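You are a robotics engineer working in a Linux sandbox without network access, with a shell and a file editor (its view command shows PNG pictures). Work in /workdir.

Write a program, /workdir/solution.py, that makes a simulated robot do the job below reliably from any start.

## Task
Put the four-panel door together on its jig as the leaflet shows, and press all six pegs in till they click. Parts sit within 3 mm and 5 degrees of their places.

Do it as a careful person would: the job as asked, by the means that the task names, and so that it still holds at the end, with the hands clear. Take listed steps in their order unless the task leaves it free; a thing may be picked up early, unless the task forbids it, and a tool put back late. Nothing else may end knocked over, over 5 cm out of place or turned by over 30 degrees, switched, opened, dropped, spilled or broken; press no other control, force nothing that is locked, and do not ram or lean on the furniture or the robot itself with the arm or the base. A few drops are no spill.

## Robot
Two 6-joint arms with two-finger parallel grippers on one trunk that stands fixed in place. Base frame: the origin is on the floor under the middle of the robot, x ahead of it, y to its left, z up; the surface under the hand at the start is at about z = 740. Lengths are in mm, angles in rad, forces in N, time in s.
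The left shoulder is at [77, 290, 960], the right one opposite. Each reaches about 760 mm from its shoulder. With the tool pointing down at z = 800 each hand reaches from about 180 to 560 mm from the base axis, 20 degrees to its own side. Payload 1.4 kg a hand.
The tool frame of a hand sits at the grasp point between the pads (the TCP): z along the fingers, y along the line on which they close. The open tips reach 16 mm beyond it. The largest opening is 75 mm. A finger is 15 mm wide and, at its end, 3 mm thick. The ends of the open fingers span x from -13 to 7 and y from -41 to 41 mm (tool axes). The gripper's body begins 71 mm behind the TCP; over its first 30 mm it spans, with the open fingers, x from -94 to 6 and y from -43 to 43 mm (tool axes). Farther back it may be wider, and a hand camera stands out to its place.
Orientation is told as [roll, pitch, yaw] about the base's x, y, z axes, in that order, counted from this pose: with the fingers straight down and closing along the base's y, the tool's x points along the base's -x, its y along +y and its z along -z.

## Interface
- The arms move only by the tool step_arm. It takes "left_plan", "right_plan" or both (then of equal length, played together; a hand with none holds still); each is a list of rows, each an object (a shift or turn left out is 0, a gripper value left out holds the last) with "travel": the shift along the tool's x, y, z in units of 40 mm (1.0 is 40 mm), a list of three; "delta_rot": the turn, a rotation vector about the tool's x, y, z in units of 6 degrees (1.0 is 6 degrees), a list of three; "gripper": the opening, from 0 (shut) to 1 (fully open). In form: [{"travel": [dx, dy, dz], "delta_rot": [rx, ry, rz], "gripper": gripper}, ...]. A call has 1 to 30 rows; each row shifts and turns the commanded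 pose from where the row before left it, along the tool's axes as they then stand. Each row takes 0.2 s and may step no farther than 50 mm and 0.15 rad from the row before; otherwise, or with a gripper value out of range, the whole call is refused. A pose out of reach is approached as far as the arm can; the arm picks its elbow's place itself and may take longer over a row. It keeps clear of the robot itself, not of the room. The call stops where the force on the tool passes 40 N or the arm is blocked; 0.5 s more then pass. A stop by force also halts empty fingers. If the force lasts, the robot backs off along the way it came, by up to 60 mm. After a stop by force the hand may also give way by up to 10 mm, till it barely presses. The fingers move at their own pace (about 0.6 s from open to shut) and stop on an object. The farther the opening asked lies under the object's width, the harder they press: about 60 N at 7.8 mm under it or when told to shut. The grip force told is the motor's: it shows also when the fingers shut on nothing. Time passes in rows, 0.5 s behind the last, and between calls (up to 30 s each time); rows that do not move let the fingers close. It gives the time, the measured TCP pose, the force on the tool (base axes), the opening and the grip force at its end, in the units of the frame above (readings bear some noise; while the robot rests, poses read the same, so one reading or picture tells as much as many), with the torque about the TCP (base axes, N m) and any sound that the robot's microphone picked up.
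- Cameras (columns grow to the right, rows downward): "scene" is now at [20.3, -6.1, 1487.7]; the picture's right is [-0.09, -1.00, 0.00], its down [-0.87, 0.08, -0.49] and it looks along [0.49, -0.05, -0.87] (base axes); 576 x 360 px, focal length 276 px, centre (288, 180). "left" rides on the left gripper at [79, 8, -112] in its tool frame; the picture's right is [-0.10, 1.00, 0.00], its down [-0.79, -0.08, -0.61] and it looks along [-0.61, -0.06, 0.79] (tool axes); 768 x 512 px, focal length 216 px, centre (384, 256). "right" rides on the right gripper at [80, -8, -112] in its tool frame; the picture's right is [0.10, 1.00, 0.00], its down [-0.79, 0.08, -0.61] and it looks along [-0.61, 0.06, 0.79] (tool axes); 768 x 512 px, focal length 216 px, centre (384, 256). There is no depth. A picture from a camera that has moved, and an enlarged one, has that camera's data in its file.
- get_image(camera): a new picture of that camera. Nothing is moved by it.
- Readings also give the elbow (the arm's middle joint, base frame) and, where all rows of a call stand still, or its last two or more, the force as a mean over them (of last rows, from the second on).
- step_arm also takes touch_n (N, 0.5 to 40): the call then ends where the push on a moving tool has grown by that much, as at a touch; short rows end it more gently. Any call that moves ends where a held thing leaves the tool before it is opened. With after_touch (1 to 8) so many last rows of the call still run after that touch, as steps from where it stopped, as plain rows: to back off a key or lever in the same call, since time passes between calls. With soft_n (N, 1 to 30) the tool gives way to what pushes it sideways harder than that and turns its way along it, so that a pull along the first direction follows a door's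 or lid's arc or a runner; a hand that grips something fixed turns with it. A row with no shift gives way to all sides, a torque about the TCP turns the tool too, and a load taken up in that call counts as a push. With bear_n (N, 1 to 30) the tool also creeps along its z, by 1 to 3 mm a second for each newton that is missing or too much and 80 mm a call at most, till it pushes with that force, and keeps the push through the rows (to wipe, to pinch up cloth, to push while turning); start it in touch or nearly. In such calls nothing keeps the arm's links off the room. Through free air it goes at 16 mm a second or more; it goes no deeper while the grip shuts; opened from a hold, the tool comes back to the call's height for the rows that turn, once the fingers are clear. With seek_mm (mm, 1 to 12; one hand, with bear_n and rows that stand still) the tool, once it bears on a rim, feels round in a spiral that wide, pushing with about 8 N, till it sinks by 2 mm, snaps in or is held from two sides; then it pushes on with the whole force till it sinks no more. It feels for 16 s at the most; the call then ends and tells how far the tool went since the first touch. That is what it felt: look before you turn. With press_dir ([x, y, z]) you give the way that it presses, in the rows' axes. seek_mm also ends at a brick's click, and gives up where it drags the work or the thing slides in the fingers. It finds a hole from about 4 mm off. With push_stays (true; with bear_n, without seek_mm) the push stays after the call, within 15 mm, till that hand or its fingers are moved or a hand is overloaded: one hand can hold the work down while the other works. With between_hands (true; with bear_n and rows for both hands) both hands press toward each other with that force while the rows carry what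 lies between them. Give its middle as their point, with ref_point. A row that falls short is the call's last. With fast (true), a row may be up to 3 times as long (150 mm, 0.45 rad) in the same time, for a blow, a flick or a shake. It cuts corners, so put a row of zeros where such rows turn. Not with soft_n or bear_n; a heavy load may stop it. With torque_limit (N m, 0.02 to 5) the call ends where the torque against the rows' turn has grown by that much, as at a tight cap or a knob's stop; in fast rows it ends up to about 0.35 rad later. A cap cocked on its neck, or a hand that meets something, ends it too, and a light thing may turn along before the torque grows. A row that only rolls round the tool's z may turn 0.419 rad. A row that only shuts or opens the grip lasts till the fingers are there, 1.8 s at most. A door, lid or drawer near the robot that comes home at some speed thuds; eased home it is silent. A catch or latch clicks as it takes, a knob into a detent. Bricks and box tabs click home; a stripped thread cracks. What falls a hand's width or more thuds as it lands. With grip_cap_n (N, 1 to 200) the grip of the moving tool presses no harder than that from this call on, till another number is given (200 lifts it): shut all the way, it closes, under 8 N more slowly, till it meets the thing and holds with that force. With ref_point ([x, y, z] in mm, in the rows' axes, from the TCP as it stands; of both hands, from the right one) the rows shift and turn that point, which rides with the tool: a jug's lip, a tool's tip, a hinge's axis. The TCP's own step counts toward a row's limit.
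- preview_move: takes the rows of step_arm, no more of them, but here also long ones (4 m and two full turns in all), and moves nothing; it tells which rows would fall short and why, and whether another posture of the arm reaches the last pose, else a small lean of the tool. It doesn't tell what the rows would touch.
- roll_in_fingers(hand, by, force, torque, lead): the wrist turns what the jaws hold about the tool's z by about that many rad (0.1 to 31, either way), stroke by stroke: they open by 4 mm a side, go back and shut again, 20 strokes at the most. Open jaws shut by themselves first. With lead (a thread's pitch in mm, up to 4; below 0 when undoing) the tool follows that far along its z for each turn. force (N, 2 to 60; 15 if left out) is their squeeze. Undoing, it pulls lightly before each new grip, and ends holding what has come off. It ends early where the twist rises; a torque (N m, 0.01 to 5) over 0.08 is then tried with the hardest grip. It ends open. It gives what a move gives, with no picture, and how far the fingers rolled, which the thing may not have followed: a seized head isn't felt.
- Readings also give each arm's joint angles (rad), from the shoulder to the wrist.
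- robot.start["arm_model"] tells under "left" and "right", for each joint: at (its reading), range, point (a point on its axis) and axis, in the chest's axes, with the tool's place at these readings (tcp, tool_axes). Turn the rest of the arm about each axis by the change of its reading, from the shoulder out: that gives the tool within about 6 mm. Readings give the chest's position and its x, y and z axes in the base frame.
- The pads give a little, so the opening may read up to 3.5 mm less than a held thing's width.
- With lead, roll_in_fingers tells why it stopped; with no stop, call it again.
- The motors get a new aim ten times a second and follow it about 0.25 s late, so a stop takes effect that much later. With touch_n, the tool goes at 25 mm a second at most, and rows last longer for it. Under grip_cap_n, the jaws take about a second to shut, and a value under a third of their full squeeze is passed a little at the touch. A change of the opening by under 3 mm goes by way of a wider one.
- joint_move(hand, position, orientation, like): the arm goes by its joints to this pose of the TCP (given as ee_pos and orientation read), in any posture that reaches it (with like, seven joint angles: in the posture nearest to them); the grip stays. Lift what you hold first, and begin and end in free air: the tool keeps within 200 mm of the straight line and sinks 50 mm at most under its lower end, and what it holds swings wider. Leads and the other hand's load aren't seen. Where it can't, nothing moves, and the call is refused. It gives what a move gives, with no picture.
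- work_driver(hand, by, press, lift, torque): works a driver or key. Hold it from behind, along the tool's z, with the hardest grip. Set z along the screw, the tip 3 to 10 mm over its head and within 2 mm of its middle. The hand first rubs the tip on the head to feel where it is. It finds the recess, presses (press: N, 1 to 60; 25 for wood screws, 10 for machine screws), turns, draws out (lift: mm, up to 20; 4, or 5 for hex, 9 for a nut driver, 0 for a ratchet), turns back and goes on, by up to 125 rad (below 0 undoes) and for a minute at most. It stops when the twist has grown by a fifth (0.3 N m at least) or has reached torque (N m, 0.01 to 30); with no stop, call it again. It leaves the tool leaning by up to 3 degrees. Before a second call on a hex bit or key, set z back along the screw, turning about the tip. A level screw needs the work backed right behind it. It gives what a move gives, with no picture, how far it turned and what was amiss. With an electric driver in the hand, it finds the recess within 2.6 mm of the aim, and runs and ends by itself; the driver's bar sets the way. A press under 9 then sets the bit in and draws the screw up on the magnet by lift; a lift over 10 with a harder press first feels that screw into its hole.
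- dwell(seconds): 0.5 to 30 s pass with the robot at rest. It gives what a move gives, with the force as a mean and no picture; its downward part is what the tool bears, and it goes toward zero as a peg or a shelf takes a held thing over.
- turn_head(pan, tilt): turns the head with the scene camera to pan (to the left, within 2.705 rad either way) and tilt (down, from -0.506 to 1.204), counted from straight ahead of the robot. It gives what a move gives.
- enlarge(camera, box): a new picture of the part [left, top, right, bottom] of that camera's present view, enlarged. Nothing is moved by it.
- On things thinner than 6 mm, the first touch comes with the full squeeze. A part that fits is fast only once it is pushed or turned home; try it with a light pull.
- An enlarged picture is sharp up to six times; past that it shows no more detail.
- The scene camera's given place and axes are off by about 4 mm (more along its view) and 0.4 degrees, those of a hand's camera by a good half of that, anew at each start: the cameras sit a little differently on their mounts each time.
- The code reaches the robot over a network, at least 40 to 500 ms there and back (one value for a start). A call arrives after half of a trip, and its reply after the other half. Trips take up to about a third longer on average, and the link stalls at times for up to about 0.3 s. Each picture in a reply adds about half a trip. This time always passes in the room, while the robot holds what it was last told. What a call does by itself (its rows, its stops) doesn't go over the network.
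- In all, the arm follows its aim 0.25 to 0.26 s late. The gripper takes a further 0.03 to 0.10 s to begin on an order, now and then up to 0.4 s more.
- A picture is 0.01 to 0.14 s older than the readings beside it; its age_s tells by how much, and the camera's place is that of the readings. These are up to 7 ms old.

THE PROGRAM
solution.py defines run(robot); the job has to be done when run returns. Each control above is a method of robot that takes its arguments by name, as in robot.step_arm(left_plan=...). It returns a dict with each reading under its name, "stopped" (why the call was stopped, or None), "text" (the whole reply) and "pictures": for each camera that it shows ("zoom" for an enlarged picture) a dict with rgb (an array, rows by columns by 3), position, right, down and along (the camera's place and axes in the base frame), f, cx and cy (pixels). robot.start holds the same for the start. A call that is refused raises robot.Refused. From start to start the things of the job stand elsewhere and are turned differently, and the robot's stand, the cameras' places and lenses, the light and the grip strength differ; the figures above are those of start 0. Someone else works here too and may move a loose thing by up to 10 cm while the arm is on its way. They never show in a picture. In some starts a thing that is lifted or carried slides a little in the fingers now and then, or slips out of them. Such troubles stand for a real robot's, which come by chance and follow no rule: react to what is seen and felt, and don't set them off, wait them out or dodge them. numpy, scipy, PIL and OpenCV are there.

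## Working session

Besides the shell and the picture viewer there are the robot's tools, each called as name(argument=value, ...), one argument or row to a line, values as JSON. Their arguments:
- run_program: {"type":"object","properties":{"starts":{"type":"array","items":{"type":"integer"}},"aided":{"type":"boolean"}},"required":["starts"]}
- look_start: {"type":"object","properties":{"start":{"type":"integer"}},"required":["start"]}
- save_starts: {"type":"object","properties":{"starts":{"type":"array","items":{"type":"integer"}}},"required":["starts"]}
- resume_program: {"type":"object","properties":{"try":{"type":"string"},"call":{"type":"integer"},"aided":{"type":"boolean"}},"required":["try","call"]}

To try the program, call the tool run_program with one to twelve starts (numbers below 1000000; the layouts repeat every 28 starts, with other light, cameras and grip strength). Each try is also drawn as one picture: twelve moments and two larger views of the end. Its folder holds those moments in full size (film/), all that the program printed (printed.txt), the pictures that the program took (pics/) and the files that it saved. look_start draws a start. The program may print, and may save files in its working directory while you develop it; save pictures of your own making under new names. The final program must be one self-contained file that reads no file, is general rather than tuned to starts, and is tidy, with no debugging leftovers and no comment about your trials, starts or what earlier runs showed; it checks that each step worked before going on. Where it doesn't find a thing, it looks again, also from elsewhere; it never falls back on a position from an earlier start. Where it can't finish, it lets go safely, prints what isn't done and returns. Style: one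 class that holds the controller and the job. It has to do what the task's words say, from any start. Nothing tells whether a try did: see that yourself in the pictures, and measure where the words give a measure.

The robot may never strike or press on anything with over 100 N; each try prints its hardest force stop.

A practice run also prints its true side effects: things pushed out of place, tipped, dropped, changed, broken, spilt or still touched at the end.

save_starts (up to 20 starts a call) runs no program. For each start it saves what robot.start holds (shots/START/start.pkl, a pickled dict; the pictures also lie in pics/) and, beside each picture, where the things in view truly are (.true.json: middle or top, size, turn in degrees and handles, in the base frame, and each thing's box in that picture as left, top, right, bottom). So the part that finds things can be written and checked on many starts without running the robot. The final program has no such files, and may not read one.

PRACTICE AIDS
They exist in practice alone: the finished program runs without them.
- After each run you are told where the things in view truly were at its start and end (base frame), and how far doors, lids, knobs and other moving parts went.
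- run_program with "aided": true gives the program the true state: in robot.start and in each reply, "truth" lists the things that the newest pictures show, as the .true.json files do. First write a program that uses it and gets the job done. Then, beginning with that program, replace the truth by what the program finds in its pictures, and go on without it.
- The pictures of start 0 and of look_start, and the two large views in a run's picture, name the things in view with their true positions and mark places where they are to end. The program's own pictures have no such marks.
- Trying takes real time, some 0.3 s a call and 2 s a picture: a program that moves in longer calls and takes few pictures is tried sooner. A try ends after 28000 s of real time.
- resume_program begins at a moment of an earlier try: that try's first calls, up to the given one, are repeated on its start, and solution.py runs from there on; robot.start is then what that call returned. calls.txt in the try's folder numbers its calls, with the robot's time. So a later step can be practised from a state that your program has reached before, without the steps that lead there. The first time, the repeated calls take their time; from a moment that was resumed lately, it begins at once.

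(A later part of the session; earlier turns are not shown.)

```bash
cd /workdir && cat t31.py; python3 t31.py 036; grep -n -E "peg at|pressed|SETBACK|NO CLICK|=====|STOPPED|SOUND|peg route|peg grasp" runs/036_start126/log.txt | tail -75 | cut -c1-170
```

```text
import glob,re,sys
for d in sorted(glob.glob(f'runs/{sys.argv[1]}_start*'),key=lambda d:int(d.split('start')[-1])):
    try: L=open(d+'/log.txt').read().splitlines()
    except: continue
    s=int(d.split('start')[-1]); T='\n'.join(L)
    rails=len(re.findall(r'\] rail ra',T)); ent=len(re.findall(r'\] entered',T)); taps=''.join(m for m in re.findall(r'tapped -?\d (\d+)',T))
    print(f"== {s} (L{s%28}) calls {L[-1].split()[0]} strokes {T.count('] stroke ')} rail {rails} ent {ent} push {T.count('] push ')} taps {taps} pegat {T.count('peg at')} noclick {T.count('NO CLICK')} lookfail {T.count('FAIL')} slid {T.count('SLID')}")
    for l in L:
        if 'SETBACK' in l or 'STOPPED' in l: print('    ',l[:110])
== 114 (L2) calls [528] strokes 1 rail 5 ent 6 push 10 taps 000 pegat 6 noclick 0 lookfail 0 slid 0
== 120 (L8) calls [577] strokes 0 rail 3 ent 7 push 11 taps 01200 pegat 7 noclick 0 lookfail 0 slid 0
     [70] STOPPED stopped in row 8 (left hand): the held thing left the tool; the commanded pose is now the measure
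     [70] SETBACK the rail slipped out of the left hand
== 123 (L11) calls [1030] strokes 21 rail 5 ent 6 push 13 taps 0120 pegat 10 noclick 2 lookfail 2 slid 0
     [773] STOPPED stopped in row 2 (left hand): the arm was blocked (hand on something outside); the commanded pos
     [774] STOPPED stopped in row 5 (left hand): the arm was blocked (hand on something outside); the commanded pos
     [869] STOPPED stopped in row 2 (right hand): the arm was blocked (hand on something outside); the commanded po
     [870] STOPPED stopped in row 5 (right hand): the arm was blocked (hand on something outside); the commanded po
== 125 (L13) calls [171] strokes 0 rail 4 ent 0 push 0 taps  pegat 0 noclick 0 lookfail 2 slid 0
     [122] SETBACK the left arm was held up
     [123] SETBACK the left arm was held up
     [139] SETBACK no fitting rail can be found and gripped
     [147] SETBACK no fitting rail can be found and gripped
     [155] SETBACK no fitting rail can be found and gripped
     [163] SETBACK no fitting rail can be found and gripped
     [171] SETBACK no fitting rail can be found and gripped
== 126 (L14) calls [661] strokes 4 rail 3 ent 6 push 9 taps 00 pegat 14 noclick 0 lookfail 0 slid 0
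== 127 (L15) calls [514] strokes 1 rail 3 ent 6 push 9 taps 00 pegat 7 noclick 0 lookfail 0 slid 0
== 129 (L17) calls [638] strokes 3 rail 5 ent 6 push 9 taps 0012 pegat 9 noclick 0 lookfail 1 slid 3
     [134] STOPPED stopped in row 12 (right hand): the held thing left the tool; the commanded pose is now the meas
     [134] SETBACK the panel slipped out of the right hand
     [156] STOPPED stopped in row 9 (right hand): the held thing left the tool; the commanded pose is now the measu
     [156] SETBACK the panel slipped out of the right hand
== 132 (L20) calls [618] strokes 2 rail 3 ent 6 push 12 taps 0120 pegat 7 noclick 0 lookfail 0 slid 0
     [157] SETBACK the right arm was held up
     [166] SETBACK the right arm was held up
     [308] STOPPED stopped in row 9 (right hand): the held thing left the tool; the commanded pose is now the measu
     [308] SETBACK the panel slipped out of the right hand
== 133 (L21) calls [172] strokes 0 rail 6 ent 0 push 0 taps  pegat 0 noclick 0 lookfail 0 slid 0
     [46] STOPPED stopped in row 1 (left hand): the held thing left the tool; the commanded pose is now the measure
     [46] SETBACK the rail slipped out of the left hand
     [121] SETBACK no fitting rail can be found and gripped
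     [132] SETBACK no fitting rail can be found and gripped
     [140] SETBACK no fitting rail can be found and gripped
     [148] SETBACK no fitting rail can be found and gripped
     [156] SETBACK no fitting rail can be found and gripped
     [164] SETBACK no fitting rail can be found and gripped
     [172] SETBACK no fitting rail can be found and gripped
== 135 (L23) calls [455] strokes 8 rail 3 ent 3 push 3 taps  pegat 0 noclick 0 lookfail 0 slid 0
     [110] STOPPED stopped in row 29 (left hand): the held thing left the tool; the commanded pose is now the measu
     [110] SETBACK the rail slipped out of the left hand
     [150] SETBACK the panel isn't where it was
     [304] STOPPED stopped in row 17 (left hand): the held thing left the tool; the commanded pose is now the measu
     [304] SETBACK the stile slipped out of the left hand
     [390] STOPPED stopped in row 9 (left hand): the held thing left the tool; the commanded pose is now the measur
     [390] SETBACK the muntin slipped out of the left hand
     [403] SETBACK the muntin isn't where it was
     [416] SETBACK the muntin isn't where it was
     [429] SETBACK the muntin isn't where it was
     [442] SETBACK the muntin isn't where it was
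     [455] SETBACK the muntin isn't where it was
== 137 (L25) calls [680] strokes 1 rail 3 ent 7 push 16 taps 0100 pegat 8 noclick 0 lookfail 1 slid 0
     [104] SETBACK the rail isn't where it was
== 138 (L26) calls [612] strokes 0 rail 3 ent 6 push 11 taps 01200 pegat 9 noclick 2 lookfail 0 slid 0
     [422] STOPPED stopped in row 2 (right hand): the arm was blocked; the commanded pose is now the measured one
     [423] STOPPED stopped in row 5 (right hand): the arm was blocked; the commanded pose is now the measured one
     [424] STOPPED stopped in row 5 (right hand): the arm was blocked (hand on something outside); the commanded po
23:[33] ===== rail
38:[60] ===== rail
53:[83] ===== rail
74:[125] ===== panel
90:[152] ===== panel
106:[176] ===== muntin
122:[204] ===== muntin
138:[228] ===== panel
154:[254] ===== panel
214:[387] ===== stile
251:[455] ===== ('peg', 9.3, 112.0)
252:[455] peg route left [ 451.4 -188.9  744. ] [ 0.6  0.  -0.8] -0.8957280512867507 -0.32035294754206367
256:[464] peg grasp [-0.1 -0.7 -4.3] 6.4
259:[468] peg grasp [17.  -0.1 27.5] [-0.6 -0.  -0.8] 6.4
262:[475] peg at 0 0 [  1.6   0.1 -13. ] [ 0.5 -0.8  0. ] st(-129.0 0.6 8.0 | 0.0 0.0 0.1)
263:[476] SOUND heard: snap snap
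264:[476] pressed 8 [-1.2 -0.5  8. ]
265:[477] SOUND heard: pop pop
268:[479] ===== ('peg', 9.3, 0)
269:[479] peg route right [ 595.  -189.2  744. ] [ 0.7  0.  -0.7] 0.20420047435084931 0.5061564288603095
273:[489] peg grasp [-0.5 -0.1 -1.4] 6.8
276:[493] peg grasp [19.3  0.2 29.1] [-0.7 -0.  -0.7] 6.8
279:[500] peg at 0 0 [ 1.1  0.1 -1.8] [-4.3  0.   4.4] st(-129.0 0.6 8.0 | 0.0 0.0 0.1)
282:[507] peg at -1 0 [ 1.1 -0.6 -1.6] [-2.2  0.1  3.7] st(-129.0 0.6 8.0 | 0.0 0.0 0.1)
285:[514] peg at -2.5 0 [-0.   0.2 -9.1] [ 0.2 -0.2 -0.7] st(-129.0 0.6 8.0 | 0.0 0.0 0.1)
286:[515] SOUND heard: snap snap
287:[515] pressed 8 [1.5 1.4 4.8]
290:[518] ===== ('peg', 9.3, -112.0)
291:[518] peg route right [ 630.7 -189.5  744. ] [ 0.6  0.  -0.8] 0.19119801196528657 0.337417603262699
295:[527] peg grasp [ 0.3  0.2 -0.9] 6.5
298:[531] peg grasp [16.8 -0.1 31.4] [-0.6 -0.  -0.8] 6.5
301:[538] peg at 0 0 [ 0.2 -1.  -1.3] [-5.3 -1.7  3.7] st(-129.0 0.6 8.0 | 0.0 0.0 0.1)
304:[545] peg at -1 0 [ 0.3 -0.9 -1.6] [-2.5 -1.   4. ] st(-129.0 0.6 8.0 | 0.0 0.0 0.1)
307:[552] peg at -2.5 0 [-0.1 -0.8 -1.8] [-2.6  0.3  2.3] st(-129.0 0.6 8.0 | 0.0 0.0 0.1)
310:[559] peg at 2.5 0 [8.  3.7 1.1] [-1.7 -0.9  4.5] st(-129.0 0.6 8.0 | 0.0 0.0 0.1)
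313:[566] peg at 0 2 [3.6 3.3 1.1] [-2.8 -1.7  4.8] st(-129.0 0.6 8.0 | 0.0 0.0 0.1)
316:[573] peg at 0 -2 [7.8 0.5 1. ] [-0.3 -1.   6.1] st(-129.0 0.6 8.0 | 0.0 0.0 0.1)
319:[580] peg at -5 0 [-1.  -0.7 -7.8] [-0.4 -0.5 -0.5] st(-129.0 0.6 8.0 | 0.0 0.0 0.1)
320:[581] SOUND heard: snap snap
321:[581] pressed 8 [2.4 2.5 3.5]
324:[584] ===== ('peg', -120.7, 112.0)
325:[584] peg route right [ 559.1 -188.6  744. ] [ 0.6  0.  -0.8] 0.21963207016536732 0.7829398754696044
329:[596] peg grasp [-0.5  0.7 -2. ] 6.5
332:[600] peg grasp [15.6 -0.2 31.3] [-0.6 -0.  -0.8] 6.6
335:[607] peg at 0 0 [ -1.6  -0.3 -13.7] [-1.4 -1.1  0.7] st(-129.7 2.4 8.0 | 0.0 0.0 -0.5)
336:[608] SOUND heard: snap snap
337:[608] pressed 8 [1.  2.7 8.9]
340:[611] ===== ('peg', -120.7, 0)
341:[611] peg route right [ 522.3 -189.6  744. ] [ 0.3  0.  -0.9] 0.23440939504132965 0.6323792040042541
345:[620] peg grasp [1.1 0.5 0. ] 6.5
348:[624] peg grasp [11.7 -0.1 35.3] [-0.3 -0.  -0.9] 6.5
351:[631] peg at 0 0 [ -0.3  -0.6 -12.7] [0.3 0.5 2.8] st(-128.7 1.1 8.0 | 0.0 0.0 0.0)
352:[632] SOUND heard: snap snap
353:[632] pressed 8 [-1.8  0.1 10.6]
356:[635] ===== ('peg', -120.7, -112.0)
357:[635] peg route right [ 486.6 -189.1  744. ] [ 0.2  0.  -1. ] 0.25437050407485445 0.43221613768644623
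361:[644] peg grasp [ 1.   0.7 -0.5] 6.5
364:[648] peg grasp [ 8.5 -0.2 35.8] [-0.2  0.  -1. ] 6.5
367:[655] peg at 0 0 [ -1.7  -0.2 -12.2] [-0.9 -1.   3.5] st(-128.0 1.2 8.0 | 0.0 0.0 -0.1)
368:[656] SOUND heard: snap snap
369:[656] pressed 8 [-1.1 -0.4  6.5]
```

```bash
cd /workdir && grep -h -o "SOUND heard: [a-z, ]*" runs/03[1-7]_start*/log.txt | sort | uniq -c; grep -n "pop" runs/03[1-7]_start*/log.txt | head -40; sed -n 258,268p runs/036_start126/log.txt; ls runs/036_start126 | grep -v -E "^[vm][0-9]|^cp_"; cat runs/036_start126/printed.txt | tail -40
```

```text
      3 SOUND heard: pop 
      1 SOUND heard: pop pop
     19 SOUND heard: snap 
     90 SOUND heard: snap snap
      1 SOUND heard: thud 
runs/036_start123/log.txt:497:[888] SOUND heard: pop | stops so far: 4 pop
runs/036_start126/log.txt:265:[477] SOUND heard: pop pop
runs/036_start138/log.txt:277:[438] SOUND heard: pop | stops so far: 3 pop
runs/036_start138/log.txt:340:[543] SOUND heard: pop | stops so far: 3 pop
[468] look left ok [ 1.1 -0.  -0.3] [ 0.2 -0.1 -0.1] ji:414/502 pe*:57/58 ra:0/28 ra:21/21 ra:48/51 mu:24/25 mu:22/22 pa:44/44 pa:31/34 pa:57/67 pa:39/49
[468] peg grasp [17.  -0.1 27.5] [-0.6 -0.  -0.8] 6.4
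[471] look left ok [ 0.6 -0.7  2.1] [-0.  -0.1  0.1] ji:467/556 pe*:58/58 ra:0/26 ra:20/21 ra:52/63 mu:36/37 mu:22/23 pa:43/44 pa:16/18 pa:76/80 pa:20/24
[475] look left ok [ 0.1  0.  -1.1] [-0.  -0.1  0.1] ji:261/326 ra:22/26 ra:18/18 ra:42/52 mu:21/23 mu:18/20 pa:43/43 pa:12/12 pa:43/44 pa:19/20
[475] peg at 0 0 [  1.6   0.1 -13. ] [ 0.5 -0.8  0. ] st(-129.0 0.6 8.0 | 0.0 0.0 0.1)
[476] SOUND heard: snap snap
[476] pressed 8 [-1.2 -0.5  8. ]
[477] SOUND heard: pop pop
[479] checkpoint 14 t=1006
[479] cpu 147 wall 1575
[479] ===== ('peg', 9.3, 0)
calls.txt
film
film.png
joints.txt
log.txt
pics
printed.txt
solution.py
The door is together and pegged.
```

```bash
cd /workdir && grep -v "look " runs/036_start138/log.txt | sed -n '/^\[41[0-9]\]/,/^\[46/p' | cut -c1-190; grep -v "look " runs/036_start138/log.txt | sed -n '/^\[52[0-9]\]/,/^\[56/p' | cut -c1-190; grep -v "look " runs/036_start123/log.txt | sed -n '/^\[76[0-9]\]/,/^\[91/p' | cut -c1-190; sed -n 474,480p runs/036_start126/calls.txt | cut -c1-300
```

```text
[413] peg at 0 0 [ 3.3  2.  -1.4] [-1.5  0.   7. ] st(-128.5 0.8 8.0 | 0.0 0.0 -0.1)
[419] peg at -1 0 [  2.1   1.  -12.9] [-2.2 -1.3  1.7] st(-128.5 0.8 8.0 | 0.0 0.0 -0.1)
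[420] pressed 8 [1.4 0.5 8.4]
[421] pressed 12 [ 1.2  0.1 11.4]
[422] STOPPED stopped in row 2 (right hand): the arm was blocked; the commanded pose is now the measured one
[422] pressed 16 [-0.7 -0.2  2.4]
[423] STOPPED stopped in row 5 (right hand): the arm was blocked; the commanded pose is now the measured one
[423] pressed 20 [-1.9 -0.4  5.3]
[424] STOPPED stopped in row 5 (right hand): the arm was blocked (hand on something outside); the commanded pose is now the measured one
[424] pressed 24 [-2.7 -1.   4.4]
[427] NO CLICK
[427] peg route right [561.9   1.1 751.8] [ 0.6  0.  -0.8] 0.5402840006044467 0.5402840006044467
[436] SOUND heard: snap | stops so far: 3 snap
[437] peg grasp [ 0.8  0.4 -0. ] 6.5
[438] SOUND heard: pop | stops so far: 3 pop
[438] peg drawn 17.789098307232507 [ 0.7  0.  -0.9]
[441] peg grasp [18.  -0.1 32.2] [-0.6 -0.  -0.8] 6.5
[447] SOUND heard: snap | stops so far: 3 snap
[448] peg at 0 0 [ -1.2  -1.  -14. ] [-4.1 -1.6  8.3] st(-128.5 0.8 8.0 | 0.0 0.0 -0.1)
[451] checkpoint 15 t=828
[451] cpu 119 wall 1352
[451] ===== ('peg', 9.3, -112.0)
[451] peg route right [ 544.7 -193.2  744. ] [ 0.4  0.  -0.9] 0.21658955855167553 0.3604479016696559
[459] peg grasp [-4.3 -0.3 -4.7] 6.6
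[460] peg drawn 20.811688592054225 [ 2.   0.8 -0.7]
[522] peg at 0 0 [ -1.1  -1.1 -12.3] [0.  0.3 2.4] st(-128.8 -1.0 8.0 | 0.0 0.0 0.4)
[523] pressed 8 [-1.4 -1.   8.5]
[524] pressed 12 [ 0.6 -0.3 14.1]
[525] pressed 16 [ 1.4  1.3 17.7]
[526] pressed 20 [ 2.   1.  20.7]
[527] pressed 24 [ 2.2  0.9 26.1]
[530] NO CLICK
[530] peg route right [431.4   0.6 751.8] [ 0.2  0.  -1. ] 0.6801650478630265 0.6801650478630265
[542] peg grasp [ 1.1 -0.8 -0.9] 6.8
[543] SOUND heard: pop | stops so far: 3 pop
[543] peg drawn 23.867755131909234 [ 2.7  2.7 -0.8]
[546] peg grasp [ 8.3  0.  35. ] [-0.2 -0.  -1. ] 6.8
[553] peg at 0 0 [ -1.7  -0.2 -11.7] [0.2 0.5 0.4] st(-129.3 -3.2 8.0 | 0.0 0.0 0.1)
[554] SOUND heard: snap | stops so far: 3 snap
[554] pressed 8 [2.5 2.1 9.9]
[557] checkpoint 18 t=966
[557] cpu 146 wall 1598
[557] ===== ('peg', -120.7, -112.0)
[557] peg route right [ 436.9 -192.9  744. ] [ 0.2  0.  -1. ] 0.27676579802368323 0.4655893098950644
[571] peg grasp [-1.6 -0.6 -3. ] 6.7
[572] peg drawn 22.1123946568531 [ 0.1 -0.9 -0.7]
[575] peg grasp [ 5.   0.1 33.8] [-0.2 -0.  -1. ] 6.7
[582] peg at 0 0 [ -1.3  -0.8 -12. ] [-1.2 -0.9  0.5] st(-129.4 -2.6 8.0 | 0.0 0.0 -0.1)
[583] SOUND heard: snap | stops so far: 3 snap
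[583] pressed 8 [1.7 0.3 5.1]
[586] checkpoint 19 t=1003
[586] cpu 152 wall 1655
[588] square st(-129.2 -2.3 8.0 | 0.0 0.0 -0.0)
[588] push right (np.float64(0.0), np.float64(0.2)) 1.1666666666666665
[593] creep [-129.2 -135.3] 2.8059658698274528 st(-129.1 -2.8 8.0 | 0.0 0.0 0.0)
[595] creep [-129.2 -133.8] 1.8100424519178593 st(-128.7 -1.8 8.0 | 0.0 0.0 0.2)
[597] creep [-129.2 -132.5] 1.5786371181866832 st(-128.8 -1.6 8.0 | 0.0 0.0 0.1)
[599] creep [-129.2 -131.4] 0.7413938339116184 st(-128.2 -0.7 8.0 | 0.0 0.0 0.4)
[601] creep [-129.2 -130.6] 0.485102754611932 st(-128.1 -0.5 8.0 | 0.0 0.0 0.5)
[603] creep [-129.2 -129.8] 0.605496720085779 st(-128.2 -0.6 8.0 | 0.0 0.0 0.4)
[605] creep [-129.2 -129. ] 0.41714182966298097 st(-128.2 -0.4 8.0 | 0.0 0.0 0.4)
[607] creep [-129.2 -128.2] 0.4615789991734851 st(-128.1 -0.5 8.0 | 0.0 0.0 0.4)
[609] creep [-129.2 -127.4] 0.2953642112506669 st(-128.1 -0.3 8.0 | 0.0 0.0 0.4)
[612] square st(-128.4 -1.1 8.0 | 0.0 0.0 0.3)
[612] checkpoint 20 t=1037
[612] cpu 163 wall 1716
[762] peg grasp [ 8.3 -0.  30.3] [-0.5  0.  -0.8] 6.8
[769] peg at 0 0 [  1.9   0.1 -12.6] [0.3 0.3 2.2] st(-128.5 1.0 8.0 | 0.0 0.0 0.1)
[770] pressed 8 [ 2.2 -0.3 10.8]
[771] pressed 12 [ 0.5  0.5 15. ]
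[772] pressed 16 [-0.2  0.6 18.4]
[773] STOPPED stopped in row 2 (left hand): the arm was blocked (hand on something outside); the commanded pose is now the measured one
[773] pressed 20 [-1.2  2.1  4.1]
[774] STOPPED stopped in row 5 (left hand): the arm was blocked (hand on something outside); the commanded pose is now the measured one
[774] pressed 24 [-2.4  3.   5.8]
[777] NO CLICK
[777] peg route left [606.3 150.8 751.8] [ 0.5  0.  -0.9] -0.26670156896421504 -0.26670156896421504
[789] peg grasp [-0.7 -0.4 -1.1] 6.7
[790] peg drawn 14.936217249317224 [-1.1  0.3 -0.3]
[793] peg grasp [13.7 -0.  33.6] [-0.5  0.  -0.9] 6.7
[799] SOUND heard: snap | stops so far: 2 snap
[800] peg at 0 0 [  0.6   0.  -15.3] [ 0.3 -0.2  3.9] st(-128.5 1.0 8.0 | 0.0 0.0 0.1)
[803] checkpoint 14 t=1500
[803] cpu 317 wall 2534
[803] ===== ('peg', 9.3, 0)
[803] peg route right [ 590.7 -155.8  744. ] [ 0.7  0.  -0.7] 0.2651108598715341 0.5547713006304767
[818] peg grasp [0.7 0.2 2.1] 6.5
[819] peg drawn 10.86986888738079 [-0.9 -1.2 -0.4]
[822] peg grasp [23.3  0.  29.2] [-0.7 -0.  -0.7] 6.5
[829] peg at 0 0 [  0.3   0.2 -13.6] [-0.8  0.4  2. ] st(-128.5 1.0 8.0 | 0.0 0.0 0.1)
[830] SOUND heard: snap | stops so far: 2 snap
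[830] pressed 8 [-5.1 -2.2  9.5]
[833] checkpoint 15 t=1540
[833] cpu 323 wall 2596
[833] ===== ('peg', 9.3, -112.0)
[833] peg route right [ 626.1 -155.8  744. ] [ 0.6  0.  -0.8] 0.2492301595206861 0.3930646620062858
[847] peg grasp [-2.   0.1 -4.9] 6.7
[848] peg drawn 8.011937667156417 [-0.2  0.3 -1. ]
[851] peg grasp [12.5 -0.1 29.6] [-0.6  0.  -0.8] 6.7
[858] peg at 0 0 [ 1.5  0.6 -0.2] [-5.5 -1.8  6.1] st(-128.5 1.0 8.0 | 0.0 0.0 0.1)
[865] peg at -1 0 [ -0.6  -0.7 -11.1] [-0.8 -0.2  1.2] st(-128.5 1.0 8.0 | 0.0 0.0 0.1)
[866] pressed 8 [-0.9  0.7  8.4]
[867] pressed 12 [-1.4  1.2 14.4]
[868] pressed 16 [-1.7  0.7 18.6]
[869] STOPPED stopped in row 2 (right hand): the arm was blocked (hand on something outside); the commanded pose is now the measured one
[869] pressed 20 [-0.6 -0.9  2.9]
[870] STOPPED stopped in row 5 (right hand): the arm was blocked (hand on something outside); the commanded pose is now the measured one
[870] pressed 24 [-0.1 -0.7  2.7]
[873] NO CLICK
[873] peg route right [606.7 -73.2 751.8] [ 0.6  0.  -0.8] 0.3930646620062858 0.3930646620062858
[886] SOUND heard: snap | stops so far: 4 snap
[887] peg grasp [-0.8 -0.4 -1.8] 6.6
[888] SOUND heard: pop | stops so far: 4 pop
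[888] peg drawn 11.035652930777132 [ 0.3  0.1 -1.6]
[891] peg grasp [15.6  0.  31.9] [-0.6  0.  -0.8] 6.6
[898] peg at 0 0 [ -1.4  -0.8 -10.3] [-0.5  0.   0.8] st(-128.5 1.0 8.0 | 0.0 0.0 0.1)
[899] SOUND heard: snap | stops so far: 4 snap
[899] pressed 8 [ 1.1  0.8 10.8]
[902] checkpoint 16 t=1614
[902] cpu 335 wall 2727
[902] ===== ('peg', -120.7, 112.0)
[902] peg route right [ 555.3 -154.8  744. ] [ 0.6  0.  -0.8] 0.284902275670514 0.8261422851153278
[915] peg grasp [ 0.4 -0.1 -2. ] 6.3
474 1000.0 s step_arm
475 1000.3 s get_image
476 1002.2 s step_arm
477 1003.4 s step_arm
478 1004.5 s step_arm
479 1006.3 s step_arm
480 1012.0 s step_arm
```

```bash
cd /workdir && cat t25.py; python3 t25.py runs/036_start126 472 480;  python3 t25.py runs/036_start138 418 440
```

```text
import sys
from vt import *
np.set_printoptions(precision=1,suppress=True,linewidth=200)
d,a,b=sys.argv[1],int(sys.argv[2]),int(sys.argv[3])
for r in np.loadtxt(d+'/joints.txt'):
    if a<=r[0]<=b:
        arm=mkarm('right' if r[1]>0 else 'left'); C=V.forward(arm,r[3:9]); R=V.forward(arm,r[9:15])
        print(int(r[0]),'cmd',C[:3,3],'read',R[:3,3],'dq',(r[3:9]-r[9:15])*1e3,'F',r[15:18])
472 cmd [612.4 115.9 794.4] read [609.3 114.8 801.5] dq [ -7.3  27.1 -23.7   2.7 -13.4  -0.1] F [-1.1  0.9  0.8]
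473 cmd [614.4 116.1 797.5] read [610.2 115.5 802.3] dq [ -6.2  24.5 -26.6   3.5 -11.3  -2.9] F [-1.2  0.8  1.1]
474 cmd [610.2 113.6 776.4] read [611.7 113.3 788.3] dq [ 0.9 25.4 -4.3 -7.6  0.9 -3.8] F [ 0.5 -0.8  0. ]
476 cmd [566.1 130.8 729.9] read [610.7 115.4 783. ] dq [  0.1  63.3  19.9 123.2   3.7  -7.1] F [-1.2 -0.5  8. ]
477 cmd [610.7 115.4 783. ] read [612.4 114.5 786.6] dq [ 0.   6.4 -3.2  8.8  2.1 -0. ] F [-0.7 -0.7  2.3]
478 cmd [610.7 115.4 783. ] read [612.1 114.  786.5] dq [-1.8  6.7 -4.3  9.6 -1.1 -1.4] F [ 2.2 -0.9 -0.3]
479 cmd [615.  112.5 817.9] read [609.5 114.  804.3] dq [  0.1 -15.7 -16.2   8.5  -0.3  -7.8] F [-0.9 -1.  -2.1]
480 cmd [ 193.6  518.2 1001.2] read [ 194.5  520.6 1001.8] dq [-1.2 -1.6  4.1  6.2 -6.9 -3.2] F [ 0.8  1.1 -0.1]
418 cmd [560.1   0.  780.3] read [561.7   4.  795.1] dq [ -0.5  39.7 -30.1  25.5  12.9  -2.7] F [-2.2 -1.3  1.7]
420 cmd [524.2 -17.1 739.1] read [560.1   4.3 791.4] dq [ 0.1 65.2 33.9 78.5 -1.1  5.2] F [1.4 0.5 8.4]
421 cmd [504.  -28.2 715.1] read [558.5   4.4 789.1] dq [ -1.3 101.4  38.  126.7  -6.1   7.2] F [ 1.2  0.1 11.4]
422 cmd [561.9   4.7 794.4] read [561.9   4.7 794.4] dq [0. 0. 0. 0. 0. 0.] F [-0.7 -0.2  2.4]
423 cmd [561.1   5.7 793.7] read [561.1   5.7 793.7] dq [0. 0. 0. 0. 0. 0.] F [-1.9 -0.4  5.3]
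424 cmd [560.6   5.8 792.7] read [560.6   5.8 792.7] dq [0. 0. 0. 0. 0. 0.] F [-2.7 -1.   4.4]
425 cmd [560.6   5.8 792.7] read [560.5   6.  793. ] dq [-0.4 -1.2  4.5 -5.3 -0.3 -0.3] F [-2.4 -1.6  3.1]
426 cmd [560.6   5.8 792.7] read [561.5   6.1 794.4] dq [-0.2 -1.3  9.7 -8.4 -2.1 -0.2] F [0.6 1.  0.3]
427 cmd [567.9   5.9 838.4] read [559.8   4.2 813.6] dq [ -1.9 -48.6  16.6 -27.7   9.   -3.5] F [ 2.6  1.1 -0.9]
428 cmd [567.9   4.5 866.9] read [560.3   3.5 843.4] dq [ -1.3 -52.7  32.5 -46.4  15.2   4.2] F [1.5 0.2 0.1]
430 cmd [556.3   2.4 796.8] read [550.6   1.9 794.2] dq [  0.3  -9.5  22.3 -47.3  14.7  -6.4] F [1.3 0.1 0.5]
433 cmd [564.9   9.8 818. ] read [555.2   4.5 793.7] dq [ -1.5 -44.   14.8 -40.   -3.8  -6.6] F [ 0.6  0.3 -0.6]
434 cmd [568.3   9.2 821.4] read [557.4   5.  795.3] dq [ -1.6 -47.7  17.1 -43.5   6.5  -2.7] F [0.8 0.1 0.2]
435 cmd [569.5   8.  823.3] read [559.    5.  797.3] dq [ -2.2 -49.   19.6 -42.5   9.5  -0.5] F [-0.4  0.8 -0.2]
436 cmd [569.5   8.  823.3] read [560.1   3.8 798.7] dq [ -0.5 -45.   15.8 -38.7   5.9   0. ] F [1.5 0.7 0.1]
438 cmd [566.    8.7 847.6] read [558.6   4.7 817.1] dq [ -2.6 -61.   21.4 -30.9  -7.   -3.6] F [ 0.7  0.  -0.9]
439 cmd [561.4   1.5 814.2] read [558.3   2.2 810.9] dq [ -0.4 -16.9  30.1 -39.3  11.   -3.2] F [-3.1 -0.4  1.4]
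```

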